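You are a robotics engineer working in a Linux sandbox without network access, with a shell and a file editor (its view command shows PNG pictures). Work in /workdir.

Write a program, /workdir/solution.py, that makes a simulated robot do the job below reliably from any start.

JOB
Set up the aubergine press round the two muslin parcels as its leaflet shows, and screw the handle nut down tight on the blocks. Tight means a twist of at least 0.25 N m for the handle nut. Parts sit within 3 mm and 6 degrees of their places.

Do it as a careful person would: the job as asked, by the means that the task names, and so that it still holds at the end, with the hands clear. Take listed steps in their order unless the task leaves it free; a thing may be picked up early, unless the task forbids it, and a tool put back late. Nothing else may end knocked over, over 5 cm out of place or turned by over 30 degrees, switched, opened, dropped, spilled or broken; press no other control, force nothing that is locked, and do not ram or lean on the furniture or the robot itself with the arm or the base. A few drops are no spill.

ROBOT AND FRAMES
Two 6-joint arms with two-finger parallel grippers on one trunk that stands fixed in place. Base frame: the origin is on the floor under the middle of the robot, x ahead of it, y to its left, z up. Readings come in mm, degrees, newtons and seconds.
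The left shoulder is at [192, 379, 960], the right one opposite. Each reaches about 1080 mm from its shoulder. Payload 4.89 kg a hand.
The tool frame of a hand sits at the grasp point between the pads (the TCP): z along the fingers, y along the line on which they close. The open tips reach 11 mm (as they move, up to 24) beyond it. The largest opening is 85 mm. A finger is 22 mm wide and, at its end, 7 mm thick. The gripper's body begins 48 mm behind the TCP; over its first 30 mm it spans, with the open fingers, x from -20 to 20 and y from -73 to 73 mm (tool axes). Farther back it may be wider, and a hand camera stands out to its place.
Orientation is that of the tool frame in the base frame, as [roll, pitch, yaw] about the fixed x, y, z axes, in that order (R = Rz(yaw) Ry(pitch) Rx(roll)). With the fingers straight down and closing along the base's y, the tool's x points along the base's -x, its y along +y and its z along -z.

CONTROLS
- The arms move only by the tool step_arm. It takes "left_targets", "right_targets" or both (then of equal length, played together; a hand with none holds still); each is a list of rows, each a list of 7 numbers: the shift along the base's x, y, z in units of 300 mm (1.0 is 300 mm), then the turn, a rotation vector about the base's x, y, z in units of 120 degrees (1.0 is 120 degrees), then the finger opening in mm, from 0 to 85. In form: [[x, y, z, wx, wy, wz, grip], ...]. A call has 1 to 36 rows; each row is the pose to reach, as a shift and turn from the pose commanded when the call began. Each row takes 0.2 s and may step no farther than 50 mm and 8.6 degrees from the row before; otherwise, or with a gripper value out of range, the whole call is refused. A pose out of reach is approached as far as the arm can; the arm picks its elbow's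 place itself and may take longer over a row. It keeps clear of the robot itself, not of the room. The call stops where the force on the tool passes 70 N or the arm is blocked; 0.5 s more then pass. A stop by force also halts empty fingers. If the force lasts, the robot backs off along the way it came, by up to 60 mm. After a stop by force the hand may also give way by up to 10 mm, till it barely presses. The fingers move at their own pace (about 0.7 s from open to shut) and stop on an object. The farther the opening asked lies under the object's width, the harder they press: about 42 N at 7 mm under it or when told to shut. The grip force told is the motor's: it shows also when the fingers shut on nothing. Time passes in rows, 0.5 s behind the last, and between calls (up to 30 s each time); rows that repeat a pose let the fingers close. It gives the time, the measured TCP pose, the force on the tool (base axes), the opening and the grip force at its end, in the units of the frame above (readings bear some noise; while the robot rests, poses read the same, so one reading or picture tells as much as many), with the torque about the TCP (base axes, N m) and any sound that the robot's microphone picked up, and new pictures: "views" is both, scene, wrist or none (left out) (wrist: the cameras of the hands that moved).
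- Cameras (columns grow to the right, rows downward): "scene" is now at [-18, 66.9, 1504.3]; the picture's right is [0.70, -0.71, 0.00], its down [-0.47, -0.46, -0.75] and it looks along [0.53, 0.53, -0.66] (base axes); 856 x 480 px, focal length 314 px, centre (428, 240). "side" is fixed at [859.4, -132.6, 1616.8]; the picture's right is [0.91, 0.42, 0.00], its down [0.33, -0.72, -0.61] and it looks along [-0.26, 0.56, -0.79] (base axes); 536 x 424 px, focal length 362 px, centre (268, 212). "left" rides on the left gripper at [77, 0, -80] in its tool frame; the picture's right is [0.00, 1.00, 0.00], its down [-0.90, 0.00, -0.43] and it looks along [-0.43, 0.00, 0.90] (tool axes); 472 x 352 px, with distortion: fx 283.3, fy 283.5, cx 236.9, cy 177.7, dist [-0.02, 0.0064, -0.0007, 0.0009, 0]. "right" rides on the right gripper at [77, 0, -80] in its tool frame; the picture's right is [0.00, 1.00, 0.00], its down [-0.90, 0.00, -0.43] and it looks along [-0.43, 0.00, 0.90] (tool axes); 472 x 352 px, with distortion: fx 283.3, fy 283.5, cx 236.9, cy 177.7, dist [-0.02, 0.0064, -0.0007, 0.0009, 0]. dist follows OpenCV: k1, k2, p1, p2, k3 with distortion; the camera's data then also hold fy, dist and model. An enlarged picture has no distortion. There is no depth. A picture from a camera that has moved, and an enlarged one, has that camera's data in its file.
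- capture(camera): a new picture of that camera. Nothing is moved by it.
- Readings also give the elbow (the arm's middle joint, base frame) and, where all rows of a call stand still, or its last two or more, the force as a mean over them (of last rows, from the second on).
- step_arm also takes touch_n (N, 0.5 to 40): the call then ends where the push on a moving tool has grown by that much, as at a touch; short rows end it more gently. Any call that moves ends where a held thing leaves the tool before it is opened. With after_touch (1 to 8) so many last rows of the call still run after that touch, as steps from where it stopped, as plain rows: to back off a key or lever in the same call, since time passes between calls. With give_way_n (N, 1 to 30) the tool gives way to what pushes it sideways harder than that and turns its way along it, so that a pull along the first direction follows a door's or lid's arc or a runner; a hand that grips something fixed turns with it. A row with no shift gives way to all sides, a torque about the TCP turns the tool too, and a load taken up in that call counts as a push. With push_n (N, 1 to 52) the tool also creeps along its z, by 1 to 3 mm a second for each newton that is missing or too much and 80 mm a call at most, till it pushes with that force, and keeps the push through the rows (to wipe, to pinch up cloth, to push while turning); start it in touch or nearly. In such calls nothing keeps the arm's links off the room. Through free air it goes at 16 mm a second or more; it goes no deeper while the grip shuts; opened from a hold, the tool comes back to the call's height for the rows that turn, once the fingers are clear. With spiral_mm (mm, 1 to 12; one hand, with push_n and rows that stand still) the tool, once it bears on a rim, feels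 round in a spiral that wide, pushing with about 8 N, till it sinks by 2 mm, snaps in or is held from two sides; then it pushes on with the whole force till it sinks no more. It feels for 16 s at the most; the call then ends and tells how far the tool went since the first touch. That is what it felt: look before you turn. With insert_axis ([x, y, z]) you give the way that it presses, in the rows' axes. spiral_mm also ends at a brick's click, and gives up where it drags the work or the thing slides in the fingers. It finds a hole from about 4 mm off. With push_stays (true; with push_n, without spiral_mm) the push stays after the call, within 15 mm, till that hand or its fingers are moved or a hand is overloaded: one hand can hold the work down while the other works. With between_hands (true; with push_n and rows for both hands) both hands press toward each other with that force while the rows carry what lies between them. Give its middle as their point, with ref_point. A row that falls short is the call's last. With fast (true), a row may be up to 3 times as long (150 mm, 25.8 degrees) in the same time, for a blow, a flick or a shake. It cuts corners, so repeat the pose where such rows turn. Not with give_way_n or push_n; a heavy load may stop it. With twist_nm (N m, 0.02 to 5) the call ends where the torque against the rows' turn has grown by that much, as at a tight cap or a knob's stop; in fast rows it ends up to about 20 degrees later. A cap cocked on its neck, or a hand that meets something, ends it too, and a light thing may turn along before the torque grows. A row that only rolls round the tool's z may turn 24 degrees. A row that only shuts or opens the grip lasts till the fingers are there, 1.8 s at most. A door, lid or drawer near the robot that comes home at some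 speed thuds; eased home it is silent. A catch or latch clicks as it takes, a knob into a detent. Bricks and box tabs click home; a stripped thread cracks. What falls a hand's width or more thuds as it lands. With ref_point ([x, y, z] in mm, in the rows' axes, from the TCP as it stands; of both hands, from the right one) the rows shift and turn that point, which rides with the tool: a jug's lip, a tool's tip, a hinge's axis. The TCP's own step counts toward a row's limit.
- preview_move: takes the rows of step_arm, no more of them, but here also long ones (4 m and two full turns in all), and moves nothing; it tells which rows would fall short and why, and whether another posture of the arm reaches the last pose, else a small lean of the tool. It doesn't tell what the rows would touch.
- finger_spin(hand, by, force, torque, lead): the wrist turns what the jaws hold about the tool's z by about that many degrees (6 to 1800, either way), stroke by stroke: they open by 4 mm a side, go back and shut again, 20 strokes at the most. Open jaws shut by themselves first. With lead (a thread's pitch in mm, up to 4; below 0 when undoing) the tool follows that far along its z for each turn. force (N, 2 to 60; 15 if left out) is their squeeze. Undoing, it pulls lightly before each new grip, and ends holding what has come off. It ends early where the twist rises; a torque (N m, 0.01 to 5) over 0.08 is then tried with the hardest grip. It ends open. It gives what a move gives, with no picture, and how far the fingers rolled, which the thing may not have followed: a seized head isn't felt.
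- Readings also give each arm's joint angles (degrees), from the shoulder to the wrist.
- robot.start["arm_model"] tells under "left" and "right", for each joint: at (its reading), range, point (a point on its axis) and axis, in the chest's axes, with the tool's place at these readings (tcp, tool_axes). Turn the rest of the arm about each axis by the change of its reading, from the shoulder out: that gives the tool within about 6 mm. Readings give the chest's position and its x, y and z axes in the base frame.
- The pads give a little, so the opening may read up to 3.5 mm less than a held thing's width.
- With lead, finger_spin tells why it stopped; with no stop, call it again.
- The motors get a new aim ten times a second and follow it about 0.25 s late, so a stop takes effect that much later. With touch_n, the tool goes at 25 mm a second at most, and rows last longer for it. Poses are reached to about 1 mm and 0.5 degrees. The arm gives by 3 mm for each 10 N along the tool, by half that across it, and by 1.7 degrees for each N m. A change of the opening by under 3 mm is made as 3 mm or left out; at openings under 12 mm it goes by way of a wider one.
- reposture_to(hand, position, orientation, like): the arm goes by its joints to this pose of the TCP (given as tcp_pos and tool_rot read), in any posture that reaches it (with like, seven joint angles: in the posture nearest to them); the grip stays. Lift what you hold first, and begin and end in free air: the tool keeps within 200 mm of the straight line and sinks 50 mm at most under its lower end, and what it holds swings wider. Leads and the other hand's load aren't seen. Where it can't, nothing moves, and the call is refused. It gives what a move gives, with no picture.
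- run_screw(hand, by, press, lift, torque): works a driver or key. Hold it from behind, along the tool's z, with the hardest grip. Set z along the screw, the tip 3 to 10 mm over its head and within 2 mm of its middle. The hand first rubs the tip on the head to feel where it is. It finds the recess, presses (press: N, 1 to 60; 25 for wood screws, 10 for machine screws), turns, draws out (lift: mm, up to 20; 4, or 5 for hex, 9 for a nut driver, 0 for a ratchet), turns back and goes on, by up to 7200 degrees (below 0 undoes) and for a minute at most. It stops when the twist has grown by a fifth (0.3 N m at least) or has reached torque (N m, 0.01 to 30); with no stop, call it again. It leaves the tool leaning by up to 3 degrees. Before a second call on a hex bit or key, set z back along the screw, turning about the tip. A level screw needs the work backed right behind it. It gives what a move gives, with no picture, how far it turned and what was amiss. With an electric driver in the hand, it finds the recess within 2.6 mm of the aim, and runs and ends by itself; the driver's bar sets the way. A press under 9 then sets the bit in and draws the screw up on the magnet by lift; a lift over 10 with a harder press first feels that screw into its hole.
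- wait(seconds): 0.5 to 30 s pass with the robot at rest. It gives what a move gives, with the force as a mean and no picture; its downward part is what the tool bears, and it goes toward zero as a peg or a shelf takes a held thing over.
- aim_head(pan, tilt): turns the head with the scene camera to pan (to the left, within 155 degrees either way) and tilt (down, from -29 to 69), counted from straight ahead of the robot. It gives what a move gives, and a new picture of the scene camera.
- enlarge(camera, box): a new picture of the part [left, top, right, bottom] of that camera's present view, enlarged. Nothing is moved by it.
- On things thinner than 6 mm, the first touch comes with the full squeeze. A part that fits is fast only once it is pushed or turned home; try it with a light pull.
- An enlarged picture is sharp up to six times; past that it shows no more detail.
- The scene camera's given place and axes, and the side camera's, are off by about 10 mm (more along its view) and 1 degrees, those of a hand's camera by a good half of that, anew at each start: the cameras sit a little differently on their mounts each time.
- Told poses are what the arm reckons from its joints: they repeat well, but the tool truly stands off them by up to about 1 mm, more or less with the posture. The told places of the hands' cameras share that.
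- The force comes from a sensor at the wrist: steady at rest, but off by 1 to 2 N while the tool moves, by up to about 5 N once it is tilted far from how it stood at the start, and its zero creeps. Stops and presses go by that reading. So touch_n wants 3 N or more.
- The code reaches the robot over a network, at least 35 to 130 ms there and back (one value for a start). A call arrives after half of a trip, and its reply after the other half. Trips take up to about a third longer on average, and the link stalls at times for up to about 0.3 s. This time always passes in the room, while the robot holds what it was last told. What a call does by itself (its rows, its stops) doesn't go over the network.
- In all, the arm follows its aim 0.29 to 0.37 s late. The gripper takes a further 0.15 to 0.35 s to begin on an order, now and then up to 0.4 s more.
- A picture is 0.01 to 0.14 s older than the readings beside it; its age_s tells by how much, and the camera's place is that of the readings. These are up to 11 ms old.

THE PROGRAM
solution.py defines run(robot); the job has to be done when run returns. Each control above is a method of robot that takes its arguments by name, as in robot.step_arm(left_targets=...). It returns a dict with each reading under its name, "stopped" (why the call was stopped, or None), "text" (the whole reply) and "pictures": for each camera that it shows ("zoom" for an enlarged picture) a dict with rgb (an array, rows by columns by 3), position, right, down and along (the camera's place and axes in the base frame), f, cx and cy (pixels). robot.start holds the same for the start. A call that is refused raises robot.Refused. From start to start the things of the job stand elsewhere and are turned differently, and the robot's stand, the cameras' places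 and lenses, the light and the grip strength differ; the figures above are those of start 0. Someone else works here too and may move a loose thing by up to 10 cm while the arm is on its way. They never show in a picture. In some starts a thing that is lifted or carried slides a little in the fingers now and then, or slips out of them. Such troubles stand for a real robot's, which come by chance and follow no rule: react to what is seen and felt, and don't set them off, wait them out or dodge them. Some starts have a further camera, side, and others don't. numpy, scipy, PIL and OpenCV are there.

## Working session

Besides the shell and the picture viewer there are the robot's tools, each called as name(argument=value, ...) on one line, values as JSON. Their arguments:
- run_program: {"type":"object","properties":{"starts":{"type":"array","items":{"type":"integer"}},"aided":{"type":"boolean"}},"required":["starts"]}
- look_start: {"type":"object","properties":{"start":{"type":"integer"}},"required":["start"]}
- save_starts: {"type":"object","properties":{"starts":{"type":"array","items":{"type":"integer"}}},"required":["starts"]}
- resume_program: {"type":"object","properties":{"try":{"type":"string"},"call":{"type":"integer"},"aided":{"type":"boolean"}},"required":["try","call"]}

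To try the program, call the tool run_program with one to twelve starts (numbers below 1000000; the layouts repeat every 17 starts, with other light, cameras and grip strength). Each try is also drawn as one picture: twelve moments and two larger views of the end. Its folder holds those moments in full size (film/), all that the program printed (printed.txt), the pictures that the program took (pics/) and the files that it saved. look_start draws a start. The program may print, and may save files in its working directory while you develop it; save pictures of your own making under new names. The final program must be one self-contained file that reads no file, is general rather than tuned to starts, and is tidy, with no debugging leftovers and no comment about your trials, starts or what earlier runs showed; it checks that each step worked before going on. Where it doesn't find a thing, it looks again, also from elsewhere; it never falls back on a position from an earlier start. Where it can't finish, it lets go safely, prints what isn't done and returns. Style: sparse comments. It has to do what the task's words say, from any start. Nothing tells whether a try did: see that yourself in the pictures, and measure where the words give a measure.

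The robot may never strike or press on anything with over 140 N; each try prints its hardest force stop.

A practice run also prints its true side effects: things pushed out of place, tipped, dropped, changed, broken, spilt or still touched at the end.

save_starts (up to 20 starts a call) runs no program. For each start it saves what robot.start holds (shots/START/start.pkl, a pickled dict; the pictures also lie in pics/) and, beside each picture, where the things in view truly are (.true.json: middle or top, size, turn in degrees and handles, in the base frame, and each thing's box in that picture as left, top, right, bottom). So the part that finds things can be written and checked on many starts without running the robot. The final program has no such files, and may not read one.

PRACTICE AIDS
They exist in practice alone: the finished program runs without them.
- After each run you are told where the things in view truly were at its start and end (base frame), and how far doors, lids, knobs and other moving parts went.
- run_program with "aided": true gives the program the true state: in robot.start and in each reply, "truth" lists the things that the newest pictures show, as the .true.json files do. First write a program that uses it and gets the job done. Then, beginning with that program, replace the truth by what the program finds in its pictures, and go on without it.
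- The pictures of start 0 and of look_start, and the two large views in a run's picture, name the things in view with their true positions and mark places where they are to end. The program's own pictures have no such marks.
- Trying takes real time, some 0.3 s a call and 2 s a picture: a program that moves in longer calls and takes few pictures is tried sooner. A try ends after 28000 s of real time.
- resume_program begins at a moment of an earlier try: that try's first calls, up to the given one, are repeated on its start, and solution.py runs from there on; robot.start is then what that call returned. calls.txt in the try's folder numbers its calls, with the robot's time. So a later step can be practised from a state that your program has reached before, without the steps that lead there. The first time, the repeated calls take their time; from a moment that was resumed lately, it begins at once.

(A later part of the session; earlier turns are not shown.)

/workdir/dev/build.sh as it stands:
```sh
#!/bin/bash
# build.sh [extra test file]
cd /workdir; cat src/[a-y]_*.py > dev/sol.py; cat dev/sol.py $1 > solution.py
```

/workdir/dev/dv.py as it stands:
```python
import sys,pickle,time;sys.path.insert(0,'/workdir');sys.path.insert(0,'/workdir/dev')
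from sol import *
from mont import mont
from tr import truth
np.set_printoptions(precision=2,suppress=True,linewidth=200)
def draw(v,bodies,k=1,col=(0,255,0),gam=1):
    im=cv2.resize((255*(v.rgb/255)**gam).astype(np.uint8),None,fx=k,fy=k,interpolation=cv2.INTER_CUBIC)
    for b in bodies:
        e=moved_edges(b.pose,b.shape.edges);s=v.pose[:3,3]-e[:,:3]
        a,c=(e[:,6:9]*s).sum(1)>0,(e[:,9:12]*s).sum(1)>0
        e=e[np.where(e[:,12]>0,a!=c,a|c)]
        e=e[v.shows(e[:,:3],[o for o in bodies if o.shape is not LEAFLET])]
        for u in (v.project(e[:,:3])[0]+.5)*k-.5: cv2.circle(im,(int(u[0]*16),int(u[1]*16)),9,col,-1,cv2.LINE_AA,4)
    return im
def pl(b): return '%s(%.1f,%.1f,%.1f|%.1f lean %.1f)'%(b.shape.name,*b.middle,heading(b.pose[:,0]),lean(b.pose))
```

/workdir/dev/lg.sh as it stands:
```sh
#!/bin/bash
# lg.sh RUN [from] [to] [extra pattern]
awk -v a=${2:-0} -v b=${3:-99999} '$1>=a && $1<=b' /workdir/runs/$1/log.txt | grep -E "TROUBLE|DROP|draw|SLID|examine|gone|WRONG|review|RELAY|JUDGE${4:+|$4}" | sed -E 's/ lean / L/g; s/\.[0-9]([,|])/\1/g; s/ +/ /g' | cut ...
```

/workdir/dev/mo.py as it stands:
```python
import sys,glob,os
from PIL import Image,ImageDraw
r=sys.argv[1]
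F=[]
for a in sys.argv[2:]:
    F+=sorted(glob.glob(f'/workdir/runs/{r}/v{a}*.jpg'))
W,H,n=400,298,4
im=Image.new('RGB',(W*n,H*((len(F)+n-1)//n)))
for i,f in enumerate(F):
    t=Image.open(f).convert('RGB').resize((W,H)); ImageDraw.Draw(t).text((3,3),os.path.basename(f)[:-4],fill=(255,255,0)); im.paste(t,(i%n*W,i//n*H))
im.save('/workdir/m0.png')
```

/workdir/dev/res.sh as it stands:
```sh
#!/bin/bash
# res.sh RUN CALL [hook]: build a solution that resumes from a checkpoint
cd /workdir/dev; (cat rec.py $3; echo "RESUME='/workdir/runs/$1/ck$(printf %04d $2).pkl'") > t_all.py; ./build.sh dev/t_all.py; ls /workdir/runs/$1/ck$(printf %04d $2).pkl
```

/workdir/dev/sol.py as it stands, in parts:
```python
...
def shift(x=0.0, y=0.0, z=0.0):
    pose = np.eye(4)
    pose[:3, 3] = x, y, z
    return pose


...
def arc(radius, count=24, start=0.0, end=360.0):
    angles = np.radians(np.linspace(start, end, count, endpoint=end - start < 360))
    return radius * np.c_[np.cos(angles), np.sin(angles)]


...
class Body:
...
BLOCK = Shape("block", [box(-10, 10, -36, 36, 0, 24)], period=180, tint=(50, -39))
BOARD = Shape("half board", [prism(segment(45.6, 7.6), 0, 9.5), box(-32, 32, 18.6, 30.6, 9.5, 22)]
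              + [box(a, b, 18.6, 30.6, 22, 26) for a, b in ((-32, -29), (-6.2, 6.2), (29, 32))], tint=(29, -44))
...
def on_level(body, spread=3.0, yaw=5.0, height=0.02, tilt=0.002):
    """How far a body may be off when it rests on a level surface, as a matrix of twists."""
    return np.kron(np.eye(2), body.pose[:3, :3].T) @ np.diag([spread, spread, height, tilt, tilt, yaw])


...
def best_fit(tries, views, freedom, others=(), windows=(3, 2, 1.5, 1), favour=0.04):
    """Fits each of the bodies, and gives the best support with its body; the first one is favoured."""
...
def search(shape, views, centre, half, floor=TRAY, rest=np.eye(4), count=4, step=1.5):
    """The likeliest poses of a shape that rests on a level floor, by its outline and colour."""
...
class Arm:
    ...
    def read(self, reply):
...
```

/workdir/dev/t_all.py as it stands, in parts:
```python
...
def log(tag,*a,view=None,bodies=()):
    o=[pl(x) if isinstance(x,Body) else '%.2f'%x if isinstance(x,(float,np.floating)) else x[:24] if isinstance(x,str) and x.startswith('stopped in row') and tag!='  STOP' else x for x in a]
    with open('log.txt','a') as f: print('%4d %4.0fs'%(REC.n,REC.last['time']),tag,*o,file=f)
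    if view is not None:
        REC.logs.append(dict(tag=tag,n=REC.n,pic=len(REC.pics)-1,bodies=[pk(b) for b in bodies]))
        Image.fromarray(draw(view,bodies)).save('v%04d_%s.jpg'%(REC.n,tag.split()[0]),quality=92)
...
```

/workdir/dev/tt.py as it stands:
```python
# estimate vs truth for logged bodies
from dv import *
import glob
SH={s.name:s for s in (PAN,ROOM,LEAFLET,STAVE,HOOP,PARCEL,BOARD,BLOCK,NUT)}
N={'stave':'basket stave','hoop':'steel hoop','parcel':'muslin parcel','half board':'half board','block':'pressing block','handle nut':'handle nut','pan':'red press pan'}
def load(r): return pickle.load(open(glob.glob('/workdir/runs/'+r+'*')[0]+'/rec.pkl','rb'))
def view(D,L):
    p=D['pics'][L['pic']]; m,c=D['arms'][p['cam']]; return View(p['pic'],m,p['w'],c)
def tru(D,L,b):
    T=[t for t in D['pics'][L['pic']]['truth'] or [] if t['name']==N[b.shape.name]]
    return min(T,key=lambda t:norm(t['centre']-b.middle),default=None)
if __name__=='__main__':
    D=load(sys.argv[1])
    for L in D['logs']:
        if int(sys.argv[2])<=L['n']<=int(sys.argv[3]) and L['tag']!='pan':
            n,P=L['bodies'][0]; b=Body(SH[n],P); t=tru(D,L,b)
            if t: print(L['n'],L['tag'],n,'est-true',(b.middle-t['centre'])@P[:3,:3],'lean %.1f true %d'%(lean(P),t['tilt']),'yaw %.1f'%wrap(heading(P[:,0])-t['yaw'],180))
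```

resume_program(try="051_start65", call=557, aided=true)

```text
start 65: the program ran to its end; ended at 1954 s after 343 calls; force stops 0; side effects: none; picture: runs/055_start65/film.png
truly, at the start (base frame, mm): red press pan middle [763.0, -63.0, 813.0], turned -8.0 degrees; basket stave middle [834.0, 302.0, 795.0], turned -88.0 degrees; basket stave middle [989.0, 216.0, 790.0], turned -129.0 degrees; basket stave middle [803.0, 115.0, 795.0], turned 45.0 degrees; basket stave middle [744.0, 102.0, 795.0], turned 151.0 degrees; basket stave middle [989.0, 270.0, 790.0], turned 176.0 degrees; basket stave middle [907.0, 245.0, 795.0], turned -88.0 degrees; basket stave middle [883.0, 105.0, 795.0], turned -71.0 degrees; basket stave middle [938.0, 132.0, 795.0], turned 73.0 degrees; steel hoop middle [725.0, 208.0, 754.0], turned -88.0 degrees; muslin parcel middle [902.0, -282.0, 771.0], turned -87.0 degrees; half board middle [832.0, -285.0, 758.0], turned -87.0 degrees; pressing block middle [667.0, -318.0, 757.0], turned 175.0 degrees; muslin parcel middle [908.0, -408.0, 771.0], turned -75.0 degrees; half board middle [837.0, -401.0, 758.0], turned -87.0 degrees; pressing block middle [731.0, -323.0, 757.0], turned 148.0 degrees
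truly, at the end (base frame, mm): red press pan middle [763.0, -63.0, 813.0], turned -9.0 degrees; basket stave middle [719.0, -85.0, 802.0], turned -53.0 degrees; basket stave middle [792.0, -93.0, 805.0], turned -144.0 degrees; basket stave middle [772.0, 1.0, 802.0], turned -9.0 degrees; basket stave middle [734.0, -4.0, 804.0], turned -144.0 degrees; basket stave middle [752.0, -104.0, 803.0], turned 172.0 degrees; basket stave middle [705.0, -43.0, 804.0], turned 81.0 degrees; basket stave middle [803.0, -19.0, 803.0], turned -55.0 degrees; basket stave middle [812.0, -58.0, 804.0], turned 81.0 degrees; steel hoop middle [754.0, -45.0, 848.0], turned -105.0 degrees; muslin parcel middle [753.0, -79.0, 792.0], turned 170.0 degrees; half board middle [782.0, -34.0, 832.0], turned -61.0 degrees; pressing block middle [748.0, -66.0, 855.0], turned 73.0 degrees; muslin parcel middle [773.0, -24.0, 792.0], turned -23.0 degrees; half board middle [733.0, -60.0, 831.0], turned 125.0 degrees; pressing block middle [754.0, -26.0, 854.0], turned 110.0 degrees
stave x8 8.2/9; hoop x1 14.4/0; parcel x2 7.4/14; half b x2 34.3/52; block x2 26.9/82
tight [] 16 t=1954 []
```

```bash
cd /workdir/dev; ./lg.sh 055_start65 0 9999 'rescue|found|plan|placed|in press|set_down' | head -40; cat > hook_c.py <<'E'
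STOP=3; CAP=1800
E
./lg.sh 051_start52 0 150 'rescue|found parcel|plan|placed|ck'; ./res.sh 051_start52 75 hook_c.py
```

```text
 570 1304s review 15 0
 576 1333s examine handle nut(767,-115,873|6.3 L0.3) 0.80 handle nut(767,-115,874|6.3 L0.7) 0.81 0.41
 576 1333s found handle nut(767,-115,874|6.1 L0.3) 1.20
 576 1333s plan 15 handle nut(767,-115,874|6.1 L0.3) right 0.00 29.50 45.50 0.00 direct
 586 1367s set_down [ 0.06 0.03 2.81 0.01 0.15 -0.18] [ 0.7 0. -3. ] stopped in row 19 (right
 600 1395s in press block(746,-50,851|-5.7 L0.2) 0.84 [0.56 1.11 0.2 ] 2.37
 600 1395s in press block(783,-47,852|176.8 L0.5) 0.49 [2.75 8.62 0.59] 4.87
 600 1395s review 14 2
 600 1395s plan 14 block(783,-47,852|176.8 L0.5) right 12.00 20 24 7.48 RELAY [ 707.2 -277.72]
 611 1449s set_down [ 0.05 0.12 -1.49 0.17 -0.17 0.01] [ 0.3 0.3 -0.2] stopped in row 20 (right
 613 1452s plan 14 block(707,-277,757|-150.0 L0.0) right 10.00 72 85 2.17 direct
 635 1486s placed 14 [-1.49 0.45 -0.01] 1.08 0.56
 635 1486s plan 15 handle nut(714,148,763|0.0 L0.0) right 0.00 29.50 45.50 0.00 direct
 649 1512s placed 15 [-0.4 0.05 -0.03] 0.39 0.75
 895 1943s JUDGE stave x8 8.2/9; hoop x1 14.4/0; parcel x2 7.4/14; half b x2 34.3/52; block x2 26.9/82
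 0 0s === ck 0
 28 71s === ck 0
 42 104s found parcel(882,-434,771|-88.9 L0.0) 2.01
 42 104s found block(708,-286,757|91.2 L0.0) 1.99
 42 104s found parcel(880,-318,771|-89.3 L0.0) 1.97
 42 104s found block(709,-338,757|90.9 L0.0) 1.92
 42 104s === ck 0
 42 104s plan 0 parcel(882,-434,771|-88.9 L0.0) right 12.00 34.50 50.50 2.12 direct
 53 148s DROP parcel 10 11 parcel(821,-114,837|-88.4 L0.3)
 53 148s TROUBLE forced drop
 57 153s === ck 0
 69 179s review 0 15
 75 217s examine parcel(928,-174,761|-122.5 L84.8) 0.76 parcel(928,-174,761|-122.7 L88.2) 0.83 0.67
 75 217s found parcel(928,-174,761|-122.7 L88.2) 1.59
 75 217s === ck 0
 75 217s rescue parcel(928,-174,761|-122.7 L88.2) 0.03 right 18.09 53 68 PASS True [ 664.27 -186.34 823.7 ] 48.67 34.50 [ 770.74 -116.25 765.5 ]
 98 282s placed 0 [0.43 1.11 0.14] 3.23 0.91
 98 282s === ck 1
 98 282s plan 1 parcel(880,-318,771|-89.3 L0.0) right 12.00 34.50 50.50 2.07 direct
 114 317s placed 1 [-0.61 -0.01 -0.03] 0.41 0.83
 114 317s === ck 2
 123 342s placed 1 [-0.08 -0.77 0.1 ] 0.73 0.89
 123 342s === ck 2
 123 342s plan 2 stave(871,26,795|167.5 L0.0) left 20.00 12 28 2.75 direct
 133 364s DROP stave 7 15 stave(736,-182,956|-178.1 L0.0)
 133 364s TROUBLE forced drop
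 136 368s === ck 2
 149 397s review 2 13
/workdir/runs/051_start52/ck0075.pkl
```

resume_program(try="051_start52", call=75, aided=true)

```text
start 52: the program ran to its end; ended at 422 s after 95 calls; force stops 0; side effects: none; picture: runs/056_start52/film.png
truly, at the start (base frame, mm): red press pan middle [761.0, -116.0, 813.0], turned -88.0 degrees; basket stave middle [796.0, 260.0, 795.0], turned -51.0 degrees; basket stave middle [832.0, 177.0, 795.0], turned -91.0 degrees; basket stave middle [729.0, 259.0, 795.0], turned 60.0 degrees; basket stave middle [735.0, 33.0, 795.0], turned -36.0 degrees; basket stave middle [871.0, 174.0, 795.0], turned -175.0 degrees; basket stave middle [984.0, 184.0, 790.0], turned -88.0 degrees; basket stave middle [862.0, 227.0, 795.0], turned -106.0 degrees; basket stave middle [871.0, 27.0, 795.0], turned -12.0 degrees; steel hoop middle [718.0, 149.0, 754.0], turned -91.0 degrees; muslin parcel middle [879.0, -318.0, 771.0], turned -89.0 degrees; half board middle [810.0, -319.0, 758.0], turned -89.0 degrees; pressing block middle [708.0, -287.0, 757.0], turned -89.0 degrees; muslin parcel middle [881.0, -433.0, 771.0], turned -89.0 degrees; half board middle [812.0, -435.0, 758.0], turned -89.0 degrees; pressing block middle [709.0, -339.0, 757.0], turned -89.0 degrees
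truly, at the end (base frame, mm): red press pan middle [761.0, -116.0, 813.0], turned -88.0 degrees; basket stave middle [796.0, 260.0, 795.0], turned -51.0 degrees; basket stave middle [832.0, 177.0, 795.0], turned -91.0 degrees; basket stave middle [729.0, 259.0, 795.0], turned 60.0 degrees; basket stave middle [735.0, 33.0, 795.0], turned -36.0 degrees; basket stave middle [871.0, 174.0, 795.0], turned -175.0 degrees; basket stave middle [984.0, 184.0, 790.0], turned -88.0 degrees; basket stave middle [862.0, 227.0, 795.0], turned -106.0 degrees; basket stave middle [771.0, -170.0, 802.0], turned 2.0 degrees; steel hoop middle [718.0, 149.0, 754.0], turned -91.0 degrees; muslin parcel middle [743.0, -117.0, 792.0], turned 91.0 degrees; half board middle [810.0, -319.0, 758.0], turned -89.0 degrees; pressing block middle [708.0, -287.0, 757.0], turned -89.0 degrees; muslin parcel middle [795.0, -115.0, 792.0], turned -90.0 degrees; half board middle [812.0, -435.0, 758.0], turned -89.0 degrees; pressing block middle [709.0, -339.0, 757.0], turned -89.0 degrees
reached 3 ['a parcel seems to sit wrong']
```

```bash
cd /workdir/dev; ./lg.sh 056_start52 0 9999 'rescue|found|plan|placed|in press|set_down|other|pushed' | head -40; python3 tt.py 056_start52 0 9999 | cut -c1-120 | head -30
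```

```text
 76 218s rescue parcel(928,-174,761|-122.7 L88.2) 0.03 right 18.09 53 68 PASS True [ 664.27 -186.34 823.7 ] 48.67 34.50 [ 770.74 -116.25 765.5 ]
 99 273s placed 0 [-1.38 5.39 0.17] 0.87 0.97 WRONG
 99 273s TROUBLE a parcel seems to sit wrong
 117 309s in press parcel(794,-109,791|-87.8 L0.6) 0.74 [-1.44 5.91 -0.35] 0.93
 117 309s review 0 16
 117 309s plan 0 parcel(794,-109,791|-87.8 L0.6) right 12.00 34.50 50.50 2.12 direct
 132 339s placed 0 [-0.28 0.78 -0.06] 1.16 0.94
 132 339s plan 1 parcel(880,-318,771|-89.3 L0.0) right 12.00 34.50 50.50 2.07 direct
 147 370s other 0 [-0.41 0.92 -0.04] 0.97 0.97
 147 370s placed 1 [ 0.24 -0.67 -0.09] 0.19 0.92
 152 386s pushed 3.77 [ 0.73 0.3 -0.16 0.05 0.1 -0.37] [ 0.1 -0.2 0.1] None
 156 393s other 0 [ 0.32 0.13 -0.02] 1.16 0.86
 156 393s placed 1 [ 0.79 -1.09 -0. ] 0.77 0.85
 156 393s plan 2 stave(871,26,795|167.5 L0.0) left 20.00 12 28 2.74 direct
 170 422s placed 2 [ 0.54 -0.07 0.01] 0.30 0.91
78 look parcel est-true [ 1.6   3.09 -0.89] lean 88.2 true 90 yaw 0.9
80 look parcel est-true [ 2.01  3.03 -0.12] lean 88.2 true 90 yaw 0.9
83 hold parcel est-true [2.03 3.   0.  ] lean 87.8 true 89 yaw 0.8
86 hold parcel est-true [-2.23  2.94 -0.82] lean 44.7 true 46 yaw 9.7
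89 pass parcel est-true [-2.72  1.3  -0.54] lean 44.7 true 46 yaw 9.7
94 hold parcel est-true [ 0.8   1.63 -1.71] lean 0.2 true 2 yaw 3.7
96 seat parcel est-true [ 0.69  1.4  -6.55] lean 0.1 true 2 yaw 3.6
99 placed parcel est-true [-0.65  0.53 -0.38] lean 0.4 true 0 yaw 0.5
111 find_pan pan est-true [ 0.49  0.7  -0.5 ] lean 0.0 true 0 yaw -0.5
117 review parcel est-true [-0.05  1.67 -0.9 ] lean 0.6 true 0 yaw 0.2
120 look parcel est-true [-0.31  1.32 -0.9 ] lean 0.6 true 0 yaw 0.3
122 look parcel est-true [-0.65  0.9  -0.9 ] lean 0.6 true 0 yaw 0.3
125 hold parcel est-true [-0.53  0.73 -0.85] lean 1.0 true 0 yaw 0.3
127 hold parcel est-true [-0.69  0.67 -0.47] lean 0.1 true 1 yaw 0.7
129 seat parcel est-true [-0.31  0.65 -0.55] lean 0.3 true 0 yaw 0.0
132 placed parcel est-true [-0.39  0.72 -0.61] lean 0.2 true 0 yaw 0.5
134 look parcel est-true [ 1.71  0.93 -0.05] lean 0.0 true 0 yaw -0.2
136 look parcel est-true [ 1.41  0.81 -0.05] lean 0.0 true 0 yaw -0.3
139 hold parcel est-true [ 1.25  0.13 -0.6 ] lean 0.1 true 0 yaw -0.3
142 hold parcel est-true [-0.12 -0.12  0.22] lean 0.4 true 0 yaw -0.5
144 seat parcel est-true [-0.56 -0.53 -0.54] lean 0.2 true 0 yaw -0.6
147 placed parcel est-true [-0.97 -0.58 -0.63] lean 0.1 true 0 yaw 0.6
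156 placed parcel est-true [-0.2   1.1  -0.55] lean 0.2 true 0 yaw -0.1
158 look stave est-true [ 0.08 -0.55 -0.  ] lean 0.0 true 0 yaw 0.0
160 look stave est-true [-0.32 -0.74  0.  ] lean 0.0 true 0 yaw -0.2
163 hold stave est-true [-0.   -0.88  0.25] lean 0.1 true 0 yaw -0.2
165 hold stave est-true [ 0.13 -0.82 -0.57] lean 0.3 true 0 yaw -0.2
167 seat stave est-true [ 0.59 -0.67 -0.49] lean 0.3 true 0 yaw -0.2
170 placed stave est-true [ 0.52 -0.38 -0.48] lean 0.2 true 0 yaw -0.2
```

```bash
cd /workdir/dev; awk '$1>=600 && $1<=900' ../runs/055_start65/log.txt | grep -v " pan " | cut -c1-170 | head -110; python3 - <<'E'
from tt import *
D=load('055_start65'); last=None
for p in D['pics']:
    if p['n']>=596 and p['truth']:
        s=sorted((t['name'][:5],*np.round(t['centre']).astype(int).tolist(),int(t['yaw']),t['tilt']) for t in p['truth'] if t['name'] in('pressing block','half board','handle nut') and norm(t['centre'][:2]-(764,-54))<60)
        if s!=last and (p['n']<720 or p['n']%5==0): print(p['n'],s); last=s
E
```

```text
 600 1395s skew [0.66 0.78] 0.93
 600 1395s   in press block(746.7,-50.4,851.7|-5.7 lean 0.2) 0.84 [0.56 1.11 0.2 ] 2.37
 600 1395s   in press block(783.7,-47.8,852.1|176.8 lean 0.5) 0.49 [2.75 8.62 0.59] 4.87
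 600 1395s review 14 2
 600 1395s === ck 14
 600 1395s plan 14 block(783.7,-47.8,852.1|176.8 lean 0.5) right 12.00 20 24 7.48 RELAY [ 707.2  -277.72]
 603 1433s look block(783.7,-48.9,852.1|177.4 lean 0.5) [-0.03 -1.09 -0.  ] 0.86
 604 1437s down [ 0.35 -0.01 -0.02 -0.27 -0.06  0.28] [ 0.5  0.7 -0.4] None
 605 1437s look block(783.7,-49.3,852.1|177.0 lean 0.5) [ 0.03 -0.43 -0.  ] 0.79
 606 1439s grip 20.00 30.80 [ 0.6  0.5 -0.5]
 608 1440s hold [0.29 0.06 0.02 0.02 0.02 0.17] 1.00 20.00 [-0.  0.] 0.88 0.92
 610 1444s hold [-0.02  0.05  0.02  0.02  0.01  0.09] 0.95 20.00 [-0.  0.] 0.91 0.91
 611 1449s set_down [ 0.05  0.12 -1.49  0.17 -0.17  0.01] [ 0.3  0.3 -0.2] stopped in row 20 (right
 613 1452s === ck 14
 613 1452s plan 14 block(707.2,-277.8,757.0|-150.0 lean 0.0) right 10.00 72 85 2.17 direct
 615 1457s look block(707.9,-276.4,757.0|-150.3 lean 0.0) [0.67 1.42 0.  ] 0.97
 616 1460s down [ 0.01  0.35 -0.42  0.08 -0.1  -0.13] [ 0.6 -0.2 -0.1] None
 617 1460s look block(708.0,-276.4,757.0|-150.0 lean 0.0) [0.15 0.01 0.  ] 0.92
 618 1462s grip 72.00 31.10 [0.2 0.1 3.1]
 620 1464s hold [-0.05 -0.23  0.05  0.   -0.03  0.01] 0.97 72.00 [-0.  0.] 0.90 0.91
 622 1468s hold [-0.01 -0.14  0.02  0.   -0.03  0.01] 0.91 72.00 [-0.  0.] 0.85 0.86
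 623 1472s set [-1.45  0.07 -4.09  0.05  0.07  0.22] [ 0.9 -0.4  0.9] [0.08 0.09 0.  ] stopped in row 13 (right
 624 1472s seat [ 0.4  -0.23  4.46] 0.24 height 4.46 0.78
 626 1474s hold [-0.01  0.05  0.    0.01 -0.02  0.03] 0.85 72.00 [-0.  0.] 0.82 0.82
 627 1477s set [-1.37 -0.22 -4.4  -0.05  0.08 -0.35] [1.  0.1 1.1] [-0.01  0.12  0.  ] stopped in row 9 (right 
 628 1477s seat [ 0.31 -0.17  4.57] 0.39 height 4.57 0.79
 630 1479s hold [-0.   -0.03 -0.    0.   -0.02  0.02] 0.87 72.00 [-0.   1.5] 0.82 0.82
 631 1482s set [-0.69  0.24 -4.52  0.13 -0.3   0.04] [ 0.5 -0.1  0.6] [ 0.01  0.   -0.01] stopped in row 10 (right
 632 1482s seat [-0.    0.18 -0.  ] 0.40 height 4.57 0.29
 635 1486s   other 13 [2.3  0.42 0.23] 4.42 0.92
 635 1486s placed 14 [-1.49  0.45 -0.01] 1.08 0.56
 635 1486s skew [0.6  0.25] 0.95
 635 1486s === ck 15
 635 1486s plan 15 handle nut(714.5,148.2,763.2|0.0 lean 0.0) right 0.00 29.50 45.50 0.00 direct
 637 1491s look handle nut(714.9,148.5,763.3|3.3 lean 0.0) [0.36 0.27 0.  ] 0.71
 638 1495s down [-0.29  0.06 -0.52 -0.3   0.2  -0.15] [ 0.9  0.  -0.9] None
 639 1495s look handle nut(715.2,148.3,763.3|3.2 lean 0.0) [ 0.35 -0.17  0.  ] 0.68
 640 1497s grip 30.00 39.00 [ 0.7 -0.1 -0.4]
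 642 1499s hold [ 0.04 -0.01  0.03  0.   -0.01 -0.07] 0.69 30.00 [-0.   1.5] 0.73 0.70
 644 1502s hold [ 0.    0.03  0.01 -0.   -0.01  0.04] 0.63 30.00 [-0.   1.5] 0.68 0.67
 645 1508s set [-0.06  0.39  0.3  -0.2  -0.11 -0.  ] [1.6 2.9 0.4] [-0.01  0.08  0.01] None
 646 1508s seat [ 0.14  0.19 -0.  ] 0.22 height -0.49 0.68
 649 1512s placed 15 [-0.4   0.05 -0.03] 0.39 0.75
 649 1512s skew [-0.53  0.54] 0.93
 649 1512s === ck 16
 651 1514s nut [-0.17 -0.    0.4   0.    0.    0.57] 134.97 0.77
 654 1522s turn 134.37 [-1.3  0.   4.5] [0.08 0.11 0.04] 0.01 None
 658 1528s nut [-0.83 -0.69 -0.15 -0.    0.   -0.4 ] 134.22 0.73
 661 1536s turn 133.62 [-3.  -0.5  4.8] [-0.01  0.22  0.04] -0.03 None
 665 1542s nut [-0.13 -0.57  0.33  0.   -0.   -0.38] 133.95 0.75
 668 1551s turn 133.05 [-4.9 -5.4  2.6] [-0.01  0.14  0.04] 0.03 None
 672 1557s nut [-0.56 -0.38 -0.23  0.    0.    0.09] 132.81 0.81
 675 1565s turn 132.21 [-4.5 -5.4  2.9] [0.   0.12 0.05] -0.01 None
 679 1570s nut [-0.82 -0.49  0.2   0.    0.   -0.32] 132.42 0.80
 682 1579s turn 131.40 [-2.5 -2.5  3.3] [-0.01  0.11  0.04] 0.01 None
 686 1585s nut [-0.79 -0.47  0.49  0.   -0.   -0.26] 131.90 0.74
 689 1593s turn 130.97 [-0.3 -5.9  5. ] [-0.01  0.24  0.03] 0.01 None
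 693 1599s nut [-0.31 -0.09 -0.23  0.   -0.    0.32] 130.74 0.79
 696 1607s turn 130.03 [-0.4 -5.6  3.5] [-0.02  0.14  0.02] 0.00 None
 700 1613s nut [-0.3  -0.51  0.21  0.   -0.   -0.16] 130.24 0.74
 703 1622s turn 129.43 [-2.  -4.5  3.5] [-0.12  0.4   0.08] 0.00 None
 707 1628s nut [-0.73 -0.26 -0.29  0.   -0.    0.47] 129.14 0.75
 710 1635s   STOP stopped in row 5 (right hand): the torque grew by the amount asked; the commanded pose is now the measured one
 728 1663s tight [ 0.05  0.02 -0.01  0.03  0.06  0.11  0.07  0.06  0.09  0.1   0.08  0.09  0.09  0.12  0.12  0.15  0.12  0.14] 0.46 30.00 None
 728 1663s turn 128.14 [-1.3 -3.  -1.3] [0.07 0.05 0.14] 0.00 None
 732 1668s nut [-0.56 -0.21 -0.16 -0.01  0.02  1.29] 127.98 0.77
 735 1674s   STOP stopped in row 2 (right hand): the torque grew by the amount asked; the commanded pose is now the measured one
 753 1702s tight [0.1  0.09 0.11 0.12 0.13 0.09 0.1  0.09 0.11 0.13 0.15 0.2  0.22 0.2  0.24 0.25 0.24 0.22] 0.40 30.00 None
 753 1702s turn 127.68 [ 1.5 -0.1 -1. ] [0.05 0.22 0.23] 0.01 None
 757 1706s nut [ 0.17  0.04  0.16 -0.01  0.03  2.13] 127.84 0.72
 760 1712s   STOP stopped in row 2 (right hand): the torque grew by the amount asked; the commanded pose is now the measured one
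 778 1740s tight [-0.02 -0.01  0.07  0.09  0.1   0.11  0.14  0.15  0.15  0.16  0.19  0.23  0.19  0.22  0.23  0.2   0.22  0.21] 0.37 29.20 None
 778 1740s turn 127.34 [ 1.3 -0.2 -1. ] [-0.01  0.11  0.31] 0.10 None
 782 1744s nut [-0.41  0.22  0.42  0.01 -0.03 18.07] 127.76 0.67
 785 1752s   STOP stopped in row 2 (right hand): the torque grew by the amount asked; the commanded pose is now the measured one
 803 1782s tight [-0.17 -0.04  0.01  0.06  0.11  0.17  0.22  0.17  0.2   0.22  0.25  0.26  0.13  0.22  0.22  0.21  0.23  0.25] 0.35 29.20 None
 803 1782s turn 127.06 [ 4.8 -0.3 -1.2] [-0.03  0.18  0.4 ] 0.15 None
 807 1786s nut [-0.17 -0.22  0.68 -0.01 -0.01 18.46] 127.73 0.75
 810 1794s   STOP stopped in row 3 (right hand): the torque grew by the amount asked; the commanded pose is now the measured one
 828 1824s tight [0.08 0.16 0.21 0.21 0.27 0.31 0.27 0.25 0.27 0.26 0.22 0.19 0.23 0.17 0.13 0.14 0.1  0.11] 0.33 30.00 None
 828 1824s turn 126.52 [ 0.7 -2.3 -2.1] [-0.28  0.3   0.26] 0.15 None
 832 1830s nut [-0.85 -0.25  0.15  0.03 -0.01 37.86] 126.68 0.67
 835 1839s   STOP stopped in row 2 (right hand): the torque grew by the amount asked; the commanded pose is now the measured one
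 853 1870s tight [ 0.02 -0.03 -0.01  0.02  0.12  0.15  0.23  0.28  0.25  0.31  0.17  0.15  0.12  0.1   0.08  0.12  0.09  0.1 ] 0.33 30.00 None
 853 1870s turn 126.78 [ 0.   0.  -1.2] [-0.03  0.18  0.18] 0.08 None
 857 1875s nut [-0.15  0.02  0.28 -0.    0.   40.18] 127.07 0.65
 860 1885s   STOP stopped in row 2 (right hand): the torque grew by the amount asked; the commanded pose is now the measured one
 878 1916s tight [ 0.01 -0.02  0.03  0.08  0.07  0.04 -0.02 -0.04 -0.07 -0.07 -0.06 -0.04 -0.04  0.24  0.28  0.09  0.04  0.12] 0.33 30.00 None
 878 1916s turn 127.17 [ 2.   1.  -0.3] [-0.1   0.41  0.19] 0.07 None
 882 1920s nut [-0.08  0.38  0.62 -0.    0.02 30.7 ] 127.80 0.67
 885 1929s   STOP stopped in row 2 (right hand): the torque grew by the amount asked; the commanded pose is now the measured one
 891 1939s tight [ 0.03  0.1   0.03 -0.15  0.13  0.36] 0.33 29.20 None
 891 1939s turn 127.31 [2.7 3.5 1.4] [-0.03  0.32  0.39] 0.03 None
 895 1943s end
 895 1943s JUDGE stave x8 8.2/9; hoop x1 14.4/0; parcel x2 7.4/14; half b x2 34.3/52; block x2 26.9/82Traceback (most recent call last):
  File "<stdin>", line 5, in <module>
  File "<stdin>", line 5, in <genexpr>
TypeError: unsupported operand type(s) for -: 'list' and 'tuple'
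```

```bash
cd /workdir/dev; python3 mo.py 055_start65 0600_rev 0603 0605 0608 0622_pan 062[4-9]_seat 063[0-4]_seat 0635_pl 0649_pl 0895_end
```

```text
(no output)
```

View /workdir/m0.png

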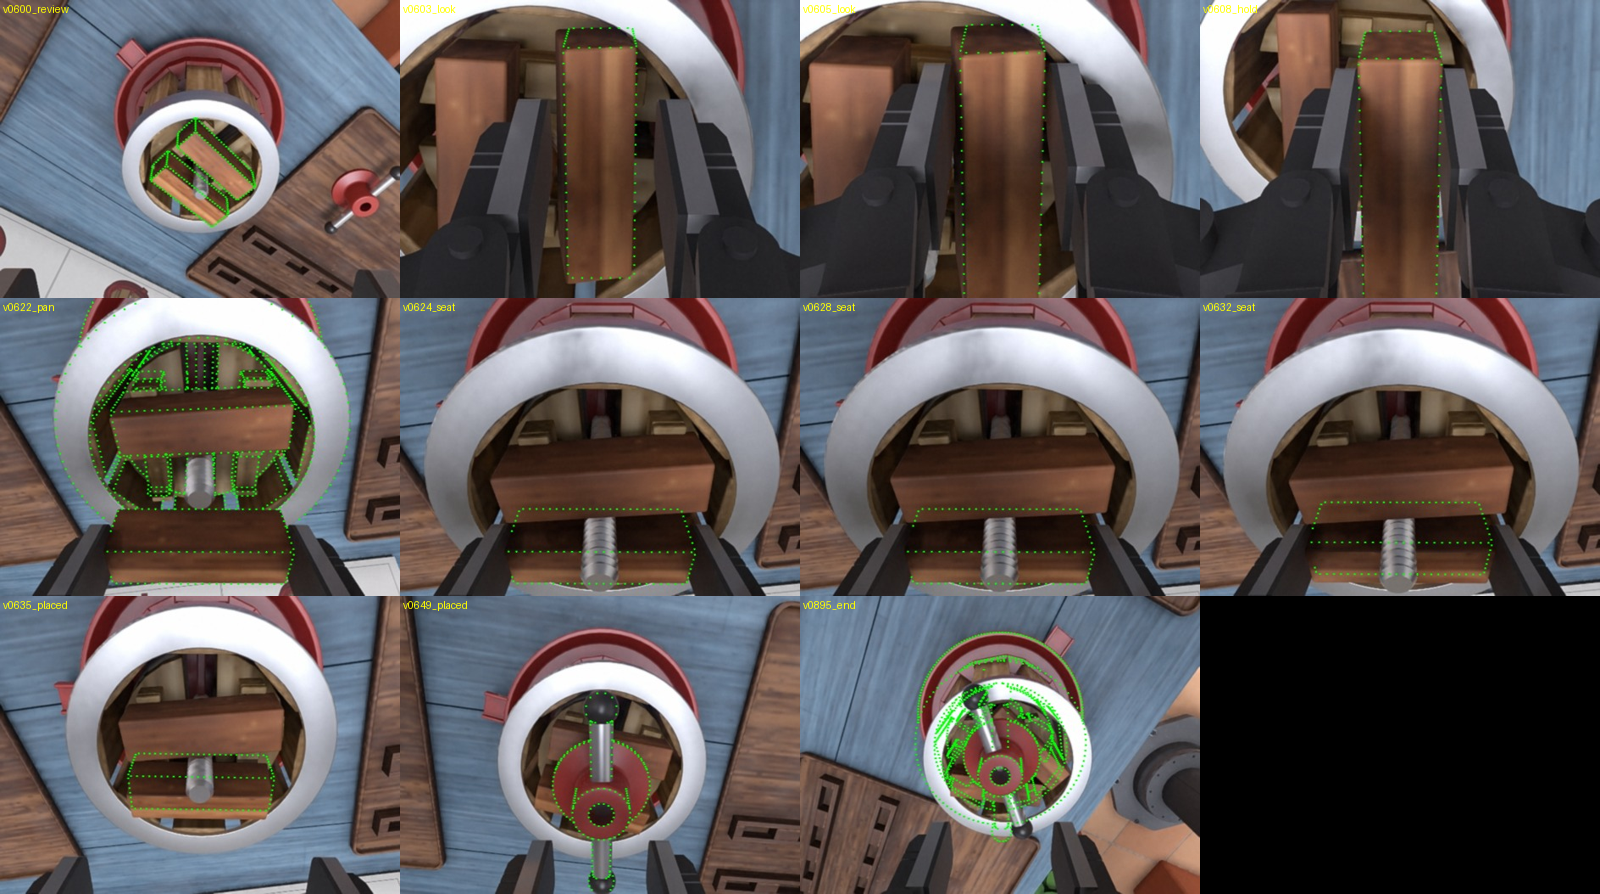

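```bash
cd /workdir/dev; python3 - <<'E'
from tt import *
for r,a,b in (('051_start65',540,560),('055_start65',596,712)):
  D=load(r); last=None
  for p in D['pics']:
    if a<=p['n']<=b and p['truth']:
        s=sorted((t['name'][:5],*np.round(t['centre']).astype(int).tolist(),int(t['yaw']),t['tilt']) for t in p['truth'] if t['name'] in('pressing block','half board') and norm(np.subtract(t['centre'][:2],(764,-54)))<60)
        if s!=last: print(p['n'],s); last=s
E
cd ../runs; python3 - <<'E'
import glob,re,numpy as np,collections
P=collections.defaultdict(list);H=[];T=[];F=[]
for f in sorted(glob.glob('0[345]*_start*/log.txt')):
    if f[:3]<'030' or f[:3]=='055': continue
    L=open(f).read().split('\n'); k=None; hs=[]; first=True
    for l in L:
        m=re.search(r' plan (\d+)',l)
        if m: k=int(m[1]); hs=[]
        m=re.search(r' seat .*height (\S+) (\S+)',l)
        if m and k in(13,14): hs.append(float(m[1]))
        m=re.search(r' placed (\d+) \[.*\] (\S+) (\S+)',l)
        if m:
            j=int(m[1]); P['parcel' if j<2 else 'stave' if j<10 else 'hoop' if j==10 else 'board' if j<13 else 'block' if j<15 else 'nut'].append(float(m[3]))
            if j in(13,14) and hs: H.append((hs[-1],len(hs),f[:11],m[3]))
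    t=[(i,l) for i,l in enumerate(L) if ' tight [' in l]
    if t:
        z=[float(L[i+1].split()[3]) for i,_ in t if ' turn ' in L[i+1]]; T.append((z[0],z[-1],len(z)))
for k,v in P.items(): print(k,len(v),np.sort(v)[:10],np.percentile(v,[10,50]))
print(len(H),sorted(H)[-10:],[h for h in H if h[1]>1])
T=np.array(T); print(len(T),T.min(0),T.max(0),np.sort(T[:,0])[-8:])
E
```

```text
540 [('half ', 760, -79, 831, 172, 0), ('half ', 768, -27, 831, -8, 0), ('press', 747, -51, 852, 172, 0), ('press', 782, -57, 852, 172, 180)]
543 [('half ', 760, -79, 831, 172, 0), ('half ', 768, -27, 831, -8, 0), ('press', 747, -51, 852, 172, 0), ('press', 782, -57, 852, 171, 180)]
559 [('half ', 761, -79, 831, 174, 0), ('half ', 768, -26, 831, -8, 0), ('press', 747, -51, 852, 174, 0), ('press', 782, -48, 854, 177, 170)]
596 [('half ', 761, -79, 831, 174, 0), ('half ', 768, -26, 831, -8, 0), ('press', 747, -51, 852, 174, 0), ('press', 782, -48, 854, 177, 169)]
605 [('half ', 761, -79, 831, 174, 0), ('half ', 768, -26, 831, -8, 0), ('press', 747, -51, 852, 174, 0), ('press', 782, -49, 854, 177, 169)]
608 [('half ', 765, -80, 831, 176, 0), ('half ', 767, -26, 831, -7, 0), ('press', 748, -51, 852, 177, 0), ('press', 784, -49, 914, 177, 179)]
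610 [('half ', 765, -80, 831, 176, 0), ('half ', 767, -26, 831, -7, 0), ('press', 748, -51, 852, 177, 0)]
622 [('half ', 765, -80, 831, 176, 0), ('half ', 767, -26, 831, -7, 0), ('press', 748, -51, 852, 177, 0), ('press', 788, -58, 886, 172, 180)]
624 [('half ', 765, -80, 831, 176, 0), ('half ', 767, -26, 831, -7, 0), ('press', 748, -51, 852, 177, 0), ('press', 780, -56, 856, 172, 180)]
626 [('half ', 765, -80, 831, 176, 0), ('half ', 767, -26, 831, -7, 0), ('press', 748, -51, 852, 177, 0), ('press', 780, -56, 867, 172, 180)]
628 [('half ', 764, -80, 831, 176, 0), ('half ', 767, -26, 831, -7, 0), ('press', 748, -51, 852, 177, 0), ('press', 780, -56, 856, 173, 180)]
630 [('half ', 764, -80, 831, 176, 0), ('half ', 767, -26, 831, -7, 0), ('press', 748, -51, 852, 177, 0), ('press', 780, -56, 868, 173, 180)]
632 [('half ', 764, -80, 831, 176, 0), ('half ', 767, -26, 831, -7, 0), ('press', 748, -51, 852, 177, 0), ('press', 780, -56, 856, 172, 179)]
635 [('half ', 764, -80, 831, 176, 0), ('half ', 767, -26, 831, -7, 0), ('press', 748, -51, 852, 177, 0), ('press', 783, -57, 854, 171, 163)]
658 [('half ', 764, -80, 831, 176, 0), ('half ', 767, -26, 831, -7, 0), ('press', 748, -51, 852, 177, 0), ('press', 783, -57, 854, 172, 163)]
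672 [('half ', 764, -80, 831, 176, 0), ('half ', 767, -26, 831, -7, 0), ('press', 748, -51, 852, 177, 0), ('press', 783, -57, 854, 172, 164)]
700 [('half ', 764, -80, 831, 176, 0), ('half ', 767, -26, 831, -7, 0), ('press', 748, -51, 852, 177, 0), ('press', 783, -57, 854, 173, 164)]
707 [('half ', 764, -80, 831, 175, 0), ('half ', 769, -27, 831, -8, 0), ('press', 748, -51, 852, 174, 0), ('press', 777, -63, 856, 161, 180)]
hoop 41 [0.41 0.88 0.9  0.91 0.91 0.91 0.92 0.92 0.92 0.92] [0.91 0.94]
board 87 [0.73 0.77 0.79 0.79 0.81 0.81 0.81 0.81 0.82 0.82] [0.82 0.87]
block 82 [0.8  0.81 0.81 0.83 0.83 0.84 0.84 0.84 0.84 0.84] [0.84 0.91]
nut 40 [0.6  0.64 0.66 0.71 0.72 0.72 0.73 0.73 0.74 0.75] [0.719 0.785]
stave 350 [0.48 0.66 0.67 0.68 0.71 0.71 0.71 0.72 0.73 0.74] [0.82 0.93]
parcel 131 [0.35 0.39 0.39 0.4  0.4  0.49 0.5  0.53 0.57 0.58] [0.82 0.96]
82 [(0.76, 1, '040_start49', '0.93'), (0.83, 1, '034_start37', '0.91'), (0.88, 1, '040_start54', '0.96'), (0.95, 2, '040_start54', '0.91'), (1.11, 1, '051_start65', '0.86'), (1.36, 1, '044_start64', '0.87'), (2.28, 1, '034_start43', '0.85'), (2.33, 2, '034_start43', '0.88'), (2.44, 2, '050_start78', '0.95'), (2.89, 2, '054_start59', '0.93')] [(2.33, 2, '034_start43', '0.88'), (0.95, 2, '040_start54', '0.91'), (2.44, 2, '050_start78', '0.95'), (2.89, 2, '054_start59', '0.93')]
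40 [123.43 122.05   1.  ] [125.73 125.73   4.  ] [124.87 124.88 124.9  125.02 125.02 125.42 125.49 125.73]
```

```bash
cd /workdir/dev; cat > u5.py <<'E'
from tt import *
import os
for r in sorted(glob.glob('/workdir/runs/04[04]_start*'))[::2]+glob.glob('/workdir/runs/05[015]_start*'):
    r=os.path.basename(r); D=load(r)
    for L in D['logs']:
        if L['tag']=='end' and len(L['bodies'])==17:
            B=[Body(SH[n],P) for n,P in L['bodies']]; v=view(D,L); o=[]
            for b in B:
                if b.shape in(BOARD,BLOCK):
                    others=[x for x in B if x is not b]
                    tries=[Body(b.shape,shift(*f)@b.pose) for f in [(0,0),*arc(3,6)]]
                    s,seen=best_fit(tries,[v],lambda q:on_level(q,yaw=2,height=.3,tilt=.5),others)
                    o.append('%s %.2f d%.1f'%(b.shape.name[:2],s,norm(seen.middle-b.middle)))
            print(r,*o,sep=' | ')
E
python3 u5.py; grep -h "in press \(block\|half\|hoop\)" ../runs/0[45]*/log.txt | sed -E 's/\(.*\)//' | cut -c12-90 | sort -k3,4 | awk '{printf "%s;", $0} END{print ""}' | sed 's/  */ /g; s/in press//g' | cut -c1-2500
```

```text
040_start46 | ha 0.66 d2.3 | ha 0.70 d1.5 | bl 0.88 d0.5 | bl 0.82 d1.1
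040_start48 | ha 0.93 d0.8 | ha 0.73 d0.3 | bl 0.83 d0.2 | bl 0.73 d1.2
040_start50 | ha 0.63 d1.3 | ha 0.89 d0.8 | bl 0.84 d0.8 | bl 0.71 d0.7
040_start52 | ha 0.59 d0.7 | ha 0.83 d0.6 | bl 0.90 d1.2 | bl 0.79 d1.1
040_start54 | ha 0.68 d1.0 | ha 0.90 d1.4 | bl 0.79 d0.4 | bl 0.91 d0.7
040_start56 | ha 0.91 d1.2 | ha 0.68 d1.7 | bl 0.87 d0.6 | bl 0.76 d0.7
044_start58 | ha 0.70 d0.6 | ha 0.58 d1.1 | bl 0.78 d1.5 | bl 0.94 d1.4
044_start60 | ha 0.81 d0.8 | ha 0.61 d0.0 | bl 0.76 d0.7 | bl 0.80 d0.6
044_start62 | ha 0.87 d1.7 | ha 0.64 d0.2 | bl 0.76 d0.5 | bl 0.87 d0.8
044_start64 | ha 0.50 d1.6 | ha 0.87 d1.6 | bl 0.86 d1.8 | bl 0.74 d1.8
044_start66 | ha 0.66 d2.2 | ha 0.74 d0.1 | bl 0.93 d1.1 | bl 0.69 d0.6
044_start68 | ha 0.75 d1.3 | ha 0.71 d1.0 | bl 0.83 d1.0 | bl 0.85 d0.2
051_start56 | ha 0.88 d0.9 | ha 0.60 d0.2 | bl 0.92 d1.4 | bl 0.68 d1.4
051_start65 | ha 0.87 d0.4 | ha 0.82 d0.9 | bl 0.89 d0.7 | bl 0.80 d3.7
050_start78 | ha 0.67 d1.2 | ha 0.72 d1.0 | bl 0.85 d1.1 | bl 0.82 d1.7
051_start52 | ha 0.77 d0.7 | ha 0.84 d2.0 | bl 0.87 d0.2 | bl 0.81 d1.1
055_start65 | ha 0.42 d2.6 | ha 0.36 d4.1 | bl 0.56 d2.2 | bl 0.53 d3.2
051_start55 | ha 0.82 d0.6 | ha 0.59 d0.5 | bl 0.89 d0.2 | bl 0.85 d0.4
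051_start61 | ha 0.85 d0.5 | ha 0.60 d0.7 | bl 0.90 d0.9 | bl 0.88 d0.9
  block 0.45 [-54.49 -19. -0.66] 12.44;  block 0.49 [2.75 8.62 0.59] 4.87;  block 0.84 [0.56 1.11 0.2 ] 2.37;  block 0.85 [0.4 0.35 0.08] 0.96;  half board 0.37 [ 2.73 -5.02 26.69] 49.74;  half board 0.38 [ 2.44 -4.9 26.8 ] 49.72;  half board 0.39 [ 1.15 -5.62 26.31] 44.36;  half board 0.42 [ 1.35 -6.31 26.08] 44.30;  half board 0.67 [-0.31 -0.4 0.98] 1.55;  half board 0.70 [-0. 0.19 0.99] 1.39;  half board 0.70 [-0.01 -0.12 0.51] 0.45;  half board 0.70 [-0.99 0.58 0.38] 0.22;  half board 0.70 [0.07 0.17 0.93] 1.50;  half board 0.70 [0.17 0.12 0.72] 1.35;  half board 0.70 [0.26 0.06 0.74] 1.36;  half board 0.71 [ 1.3 -11.07 0.13] 23.77;  half board 0.71 [ 1.98 -9.75 0.33] 22.82;  half board 0.72 [-0.09 -0.17 0.68] 0.57;  half board 0.72 [-0.1 -0.44 0.7 ] 0.64;  half board 0.72 [-0.56 0.27 0.34] 0.44;  half board 0.75 [ 2.38 -9.39 0.41] 23.13;  half board 0.76 [ 2.34 -9.23 0.28] 22.78;  hoop 0.46 [-3.85 -6.76 1.8 ] 3.38;  hoop 0.47 [-3.01 -7.06 1.01] 2.13;  hoop 0.70 [-4.68 -5.08 3.67] 6.09;  hoop 0.86 [ 0.01 -0.68 -1.05] 0.19;  hoop 0.87 [ 0.21 -3.99 -0.73] 0.23;  hoop 0.87 [-0.97 0.65 -1.18] 0.13;  hoop 0.88 [ 6.3 -5.05 -0.82] 0.30;  hoop 0.89 [-1.3 0.86 -0.83] 0.14;  hoop 0.90 [-0.93 0.09 -0.79] 0.12;
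```

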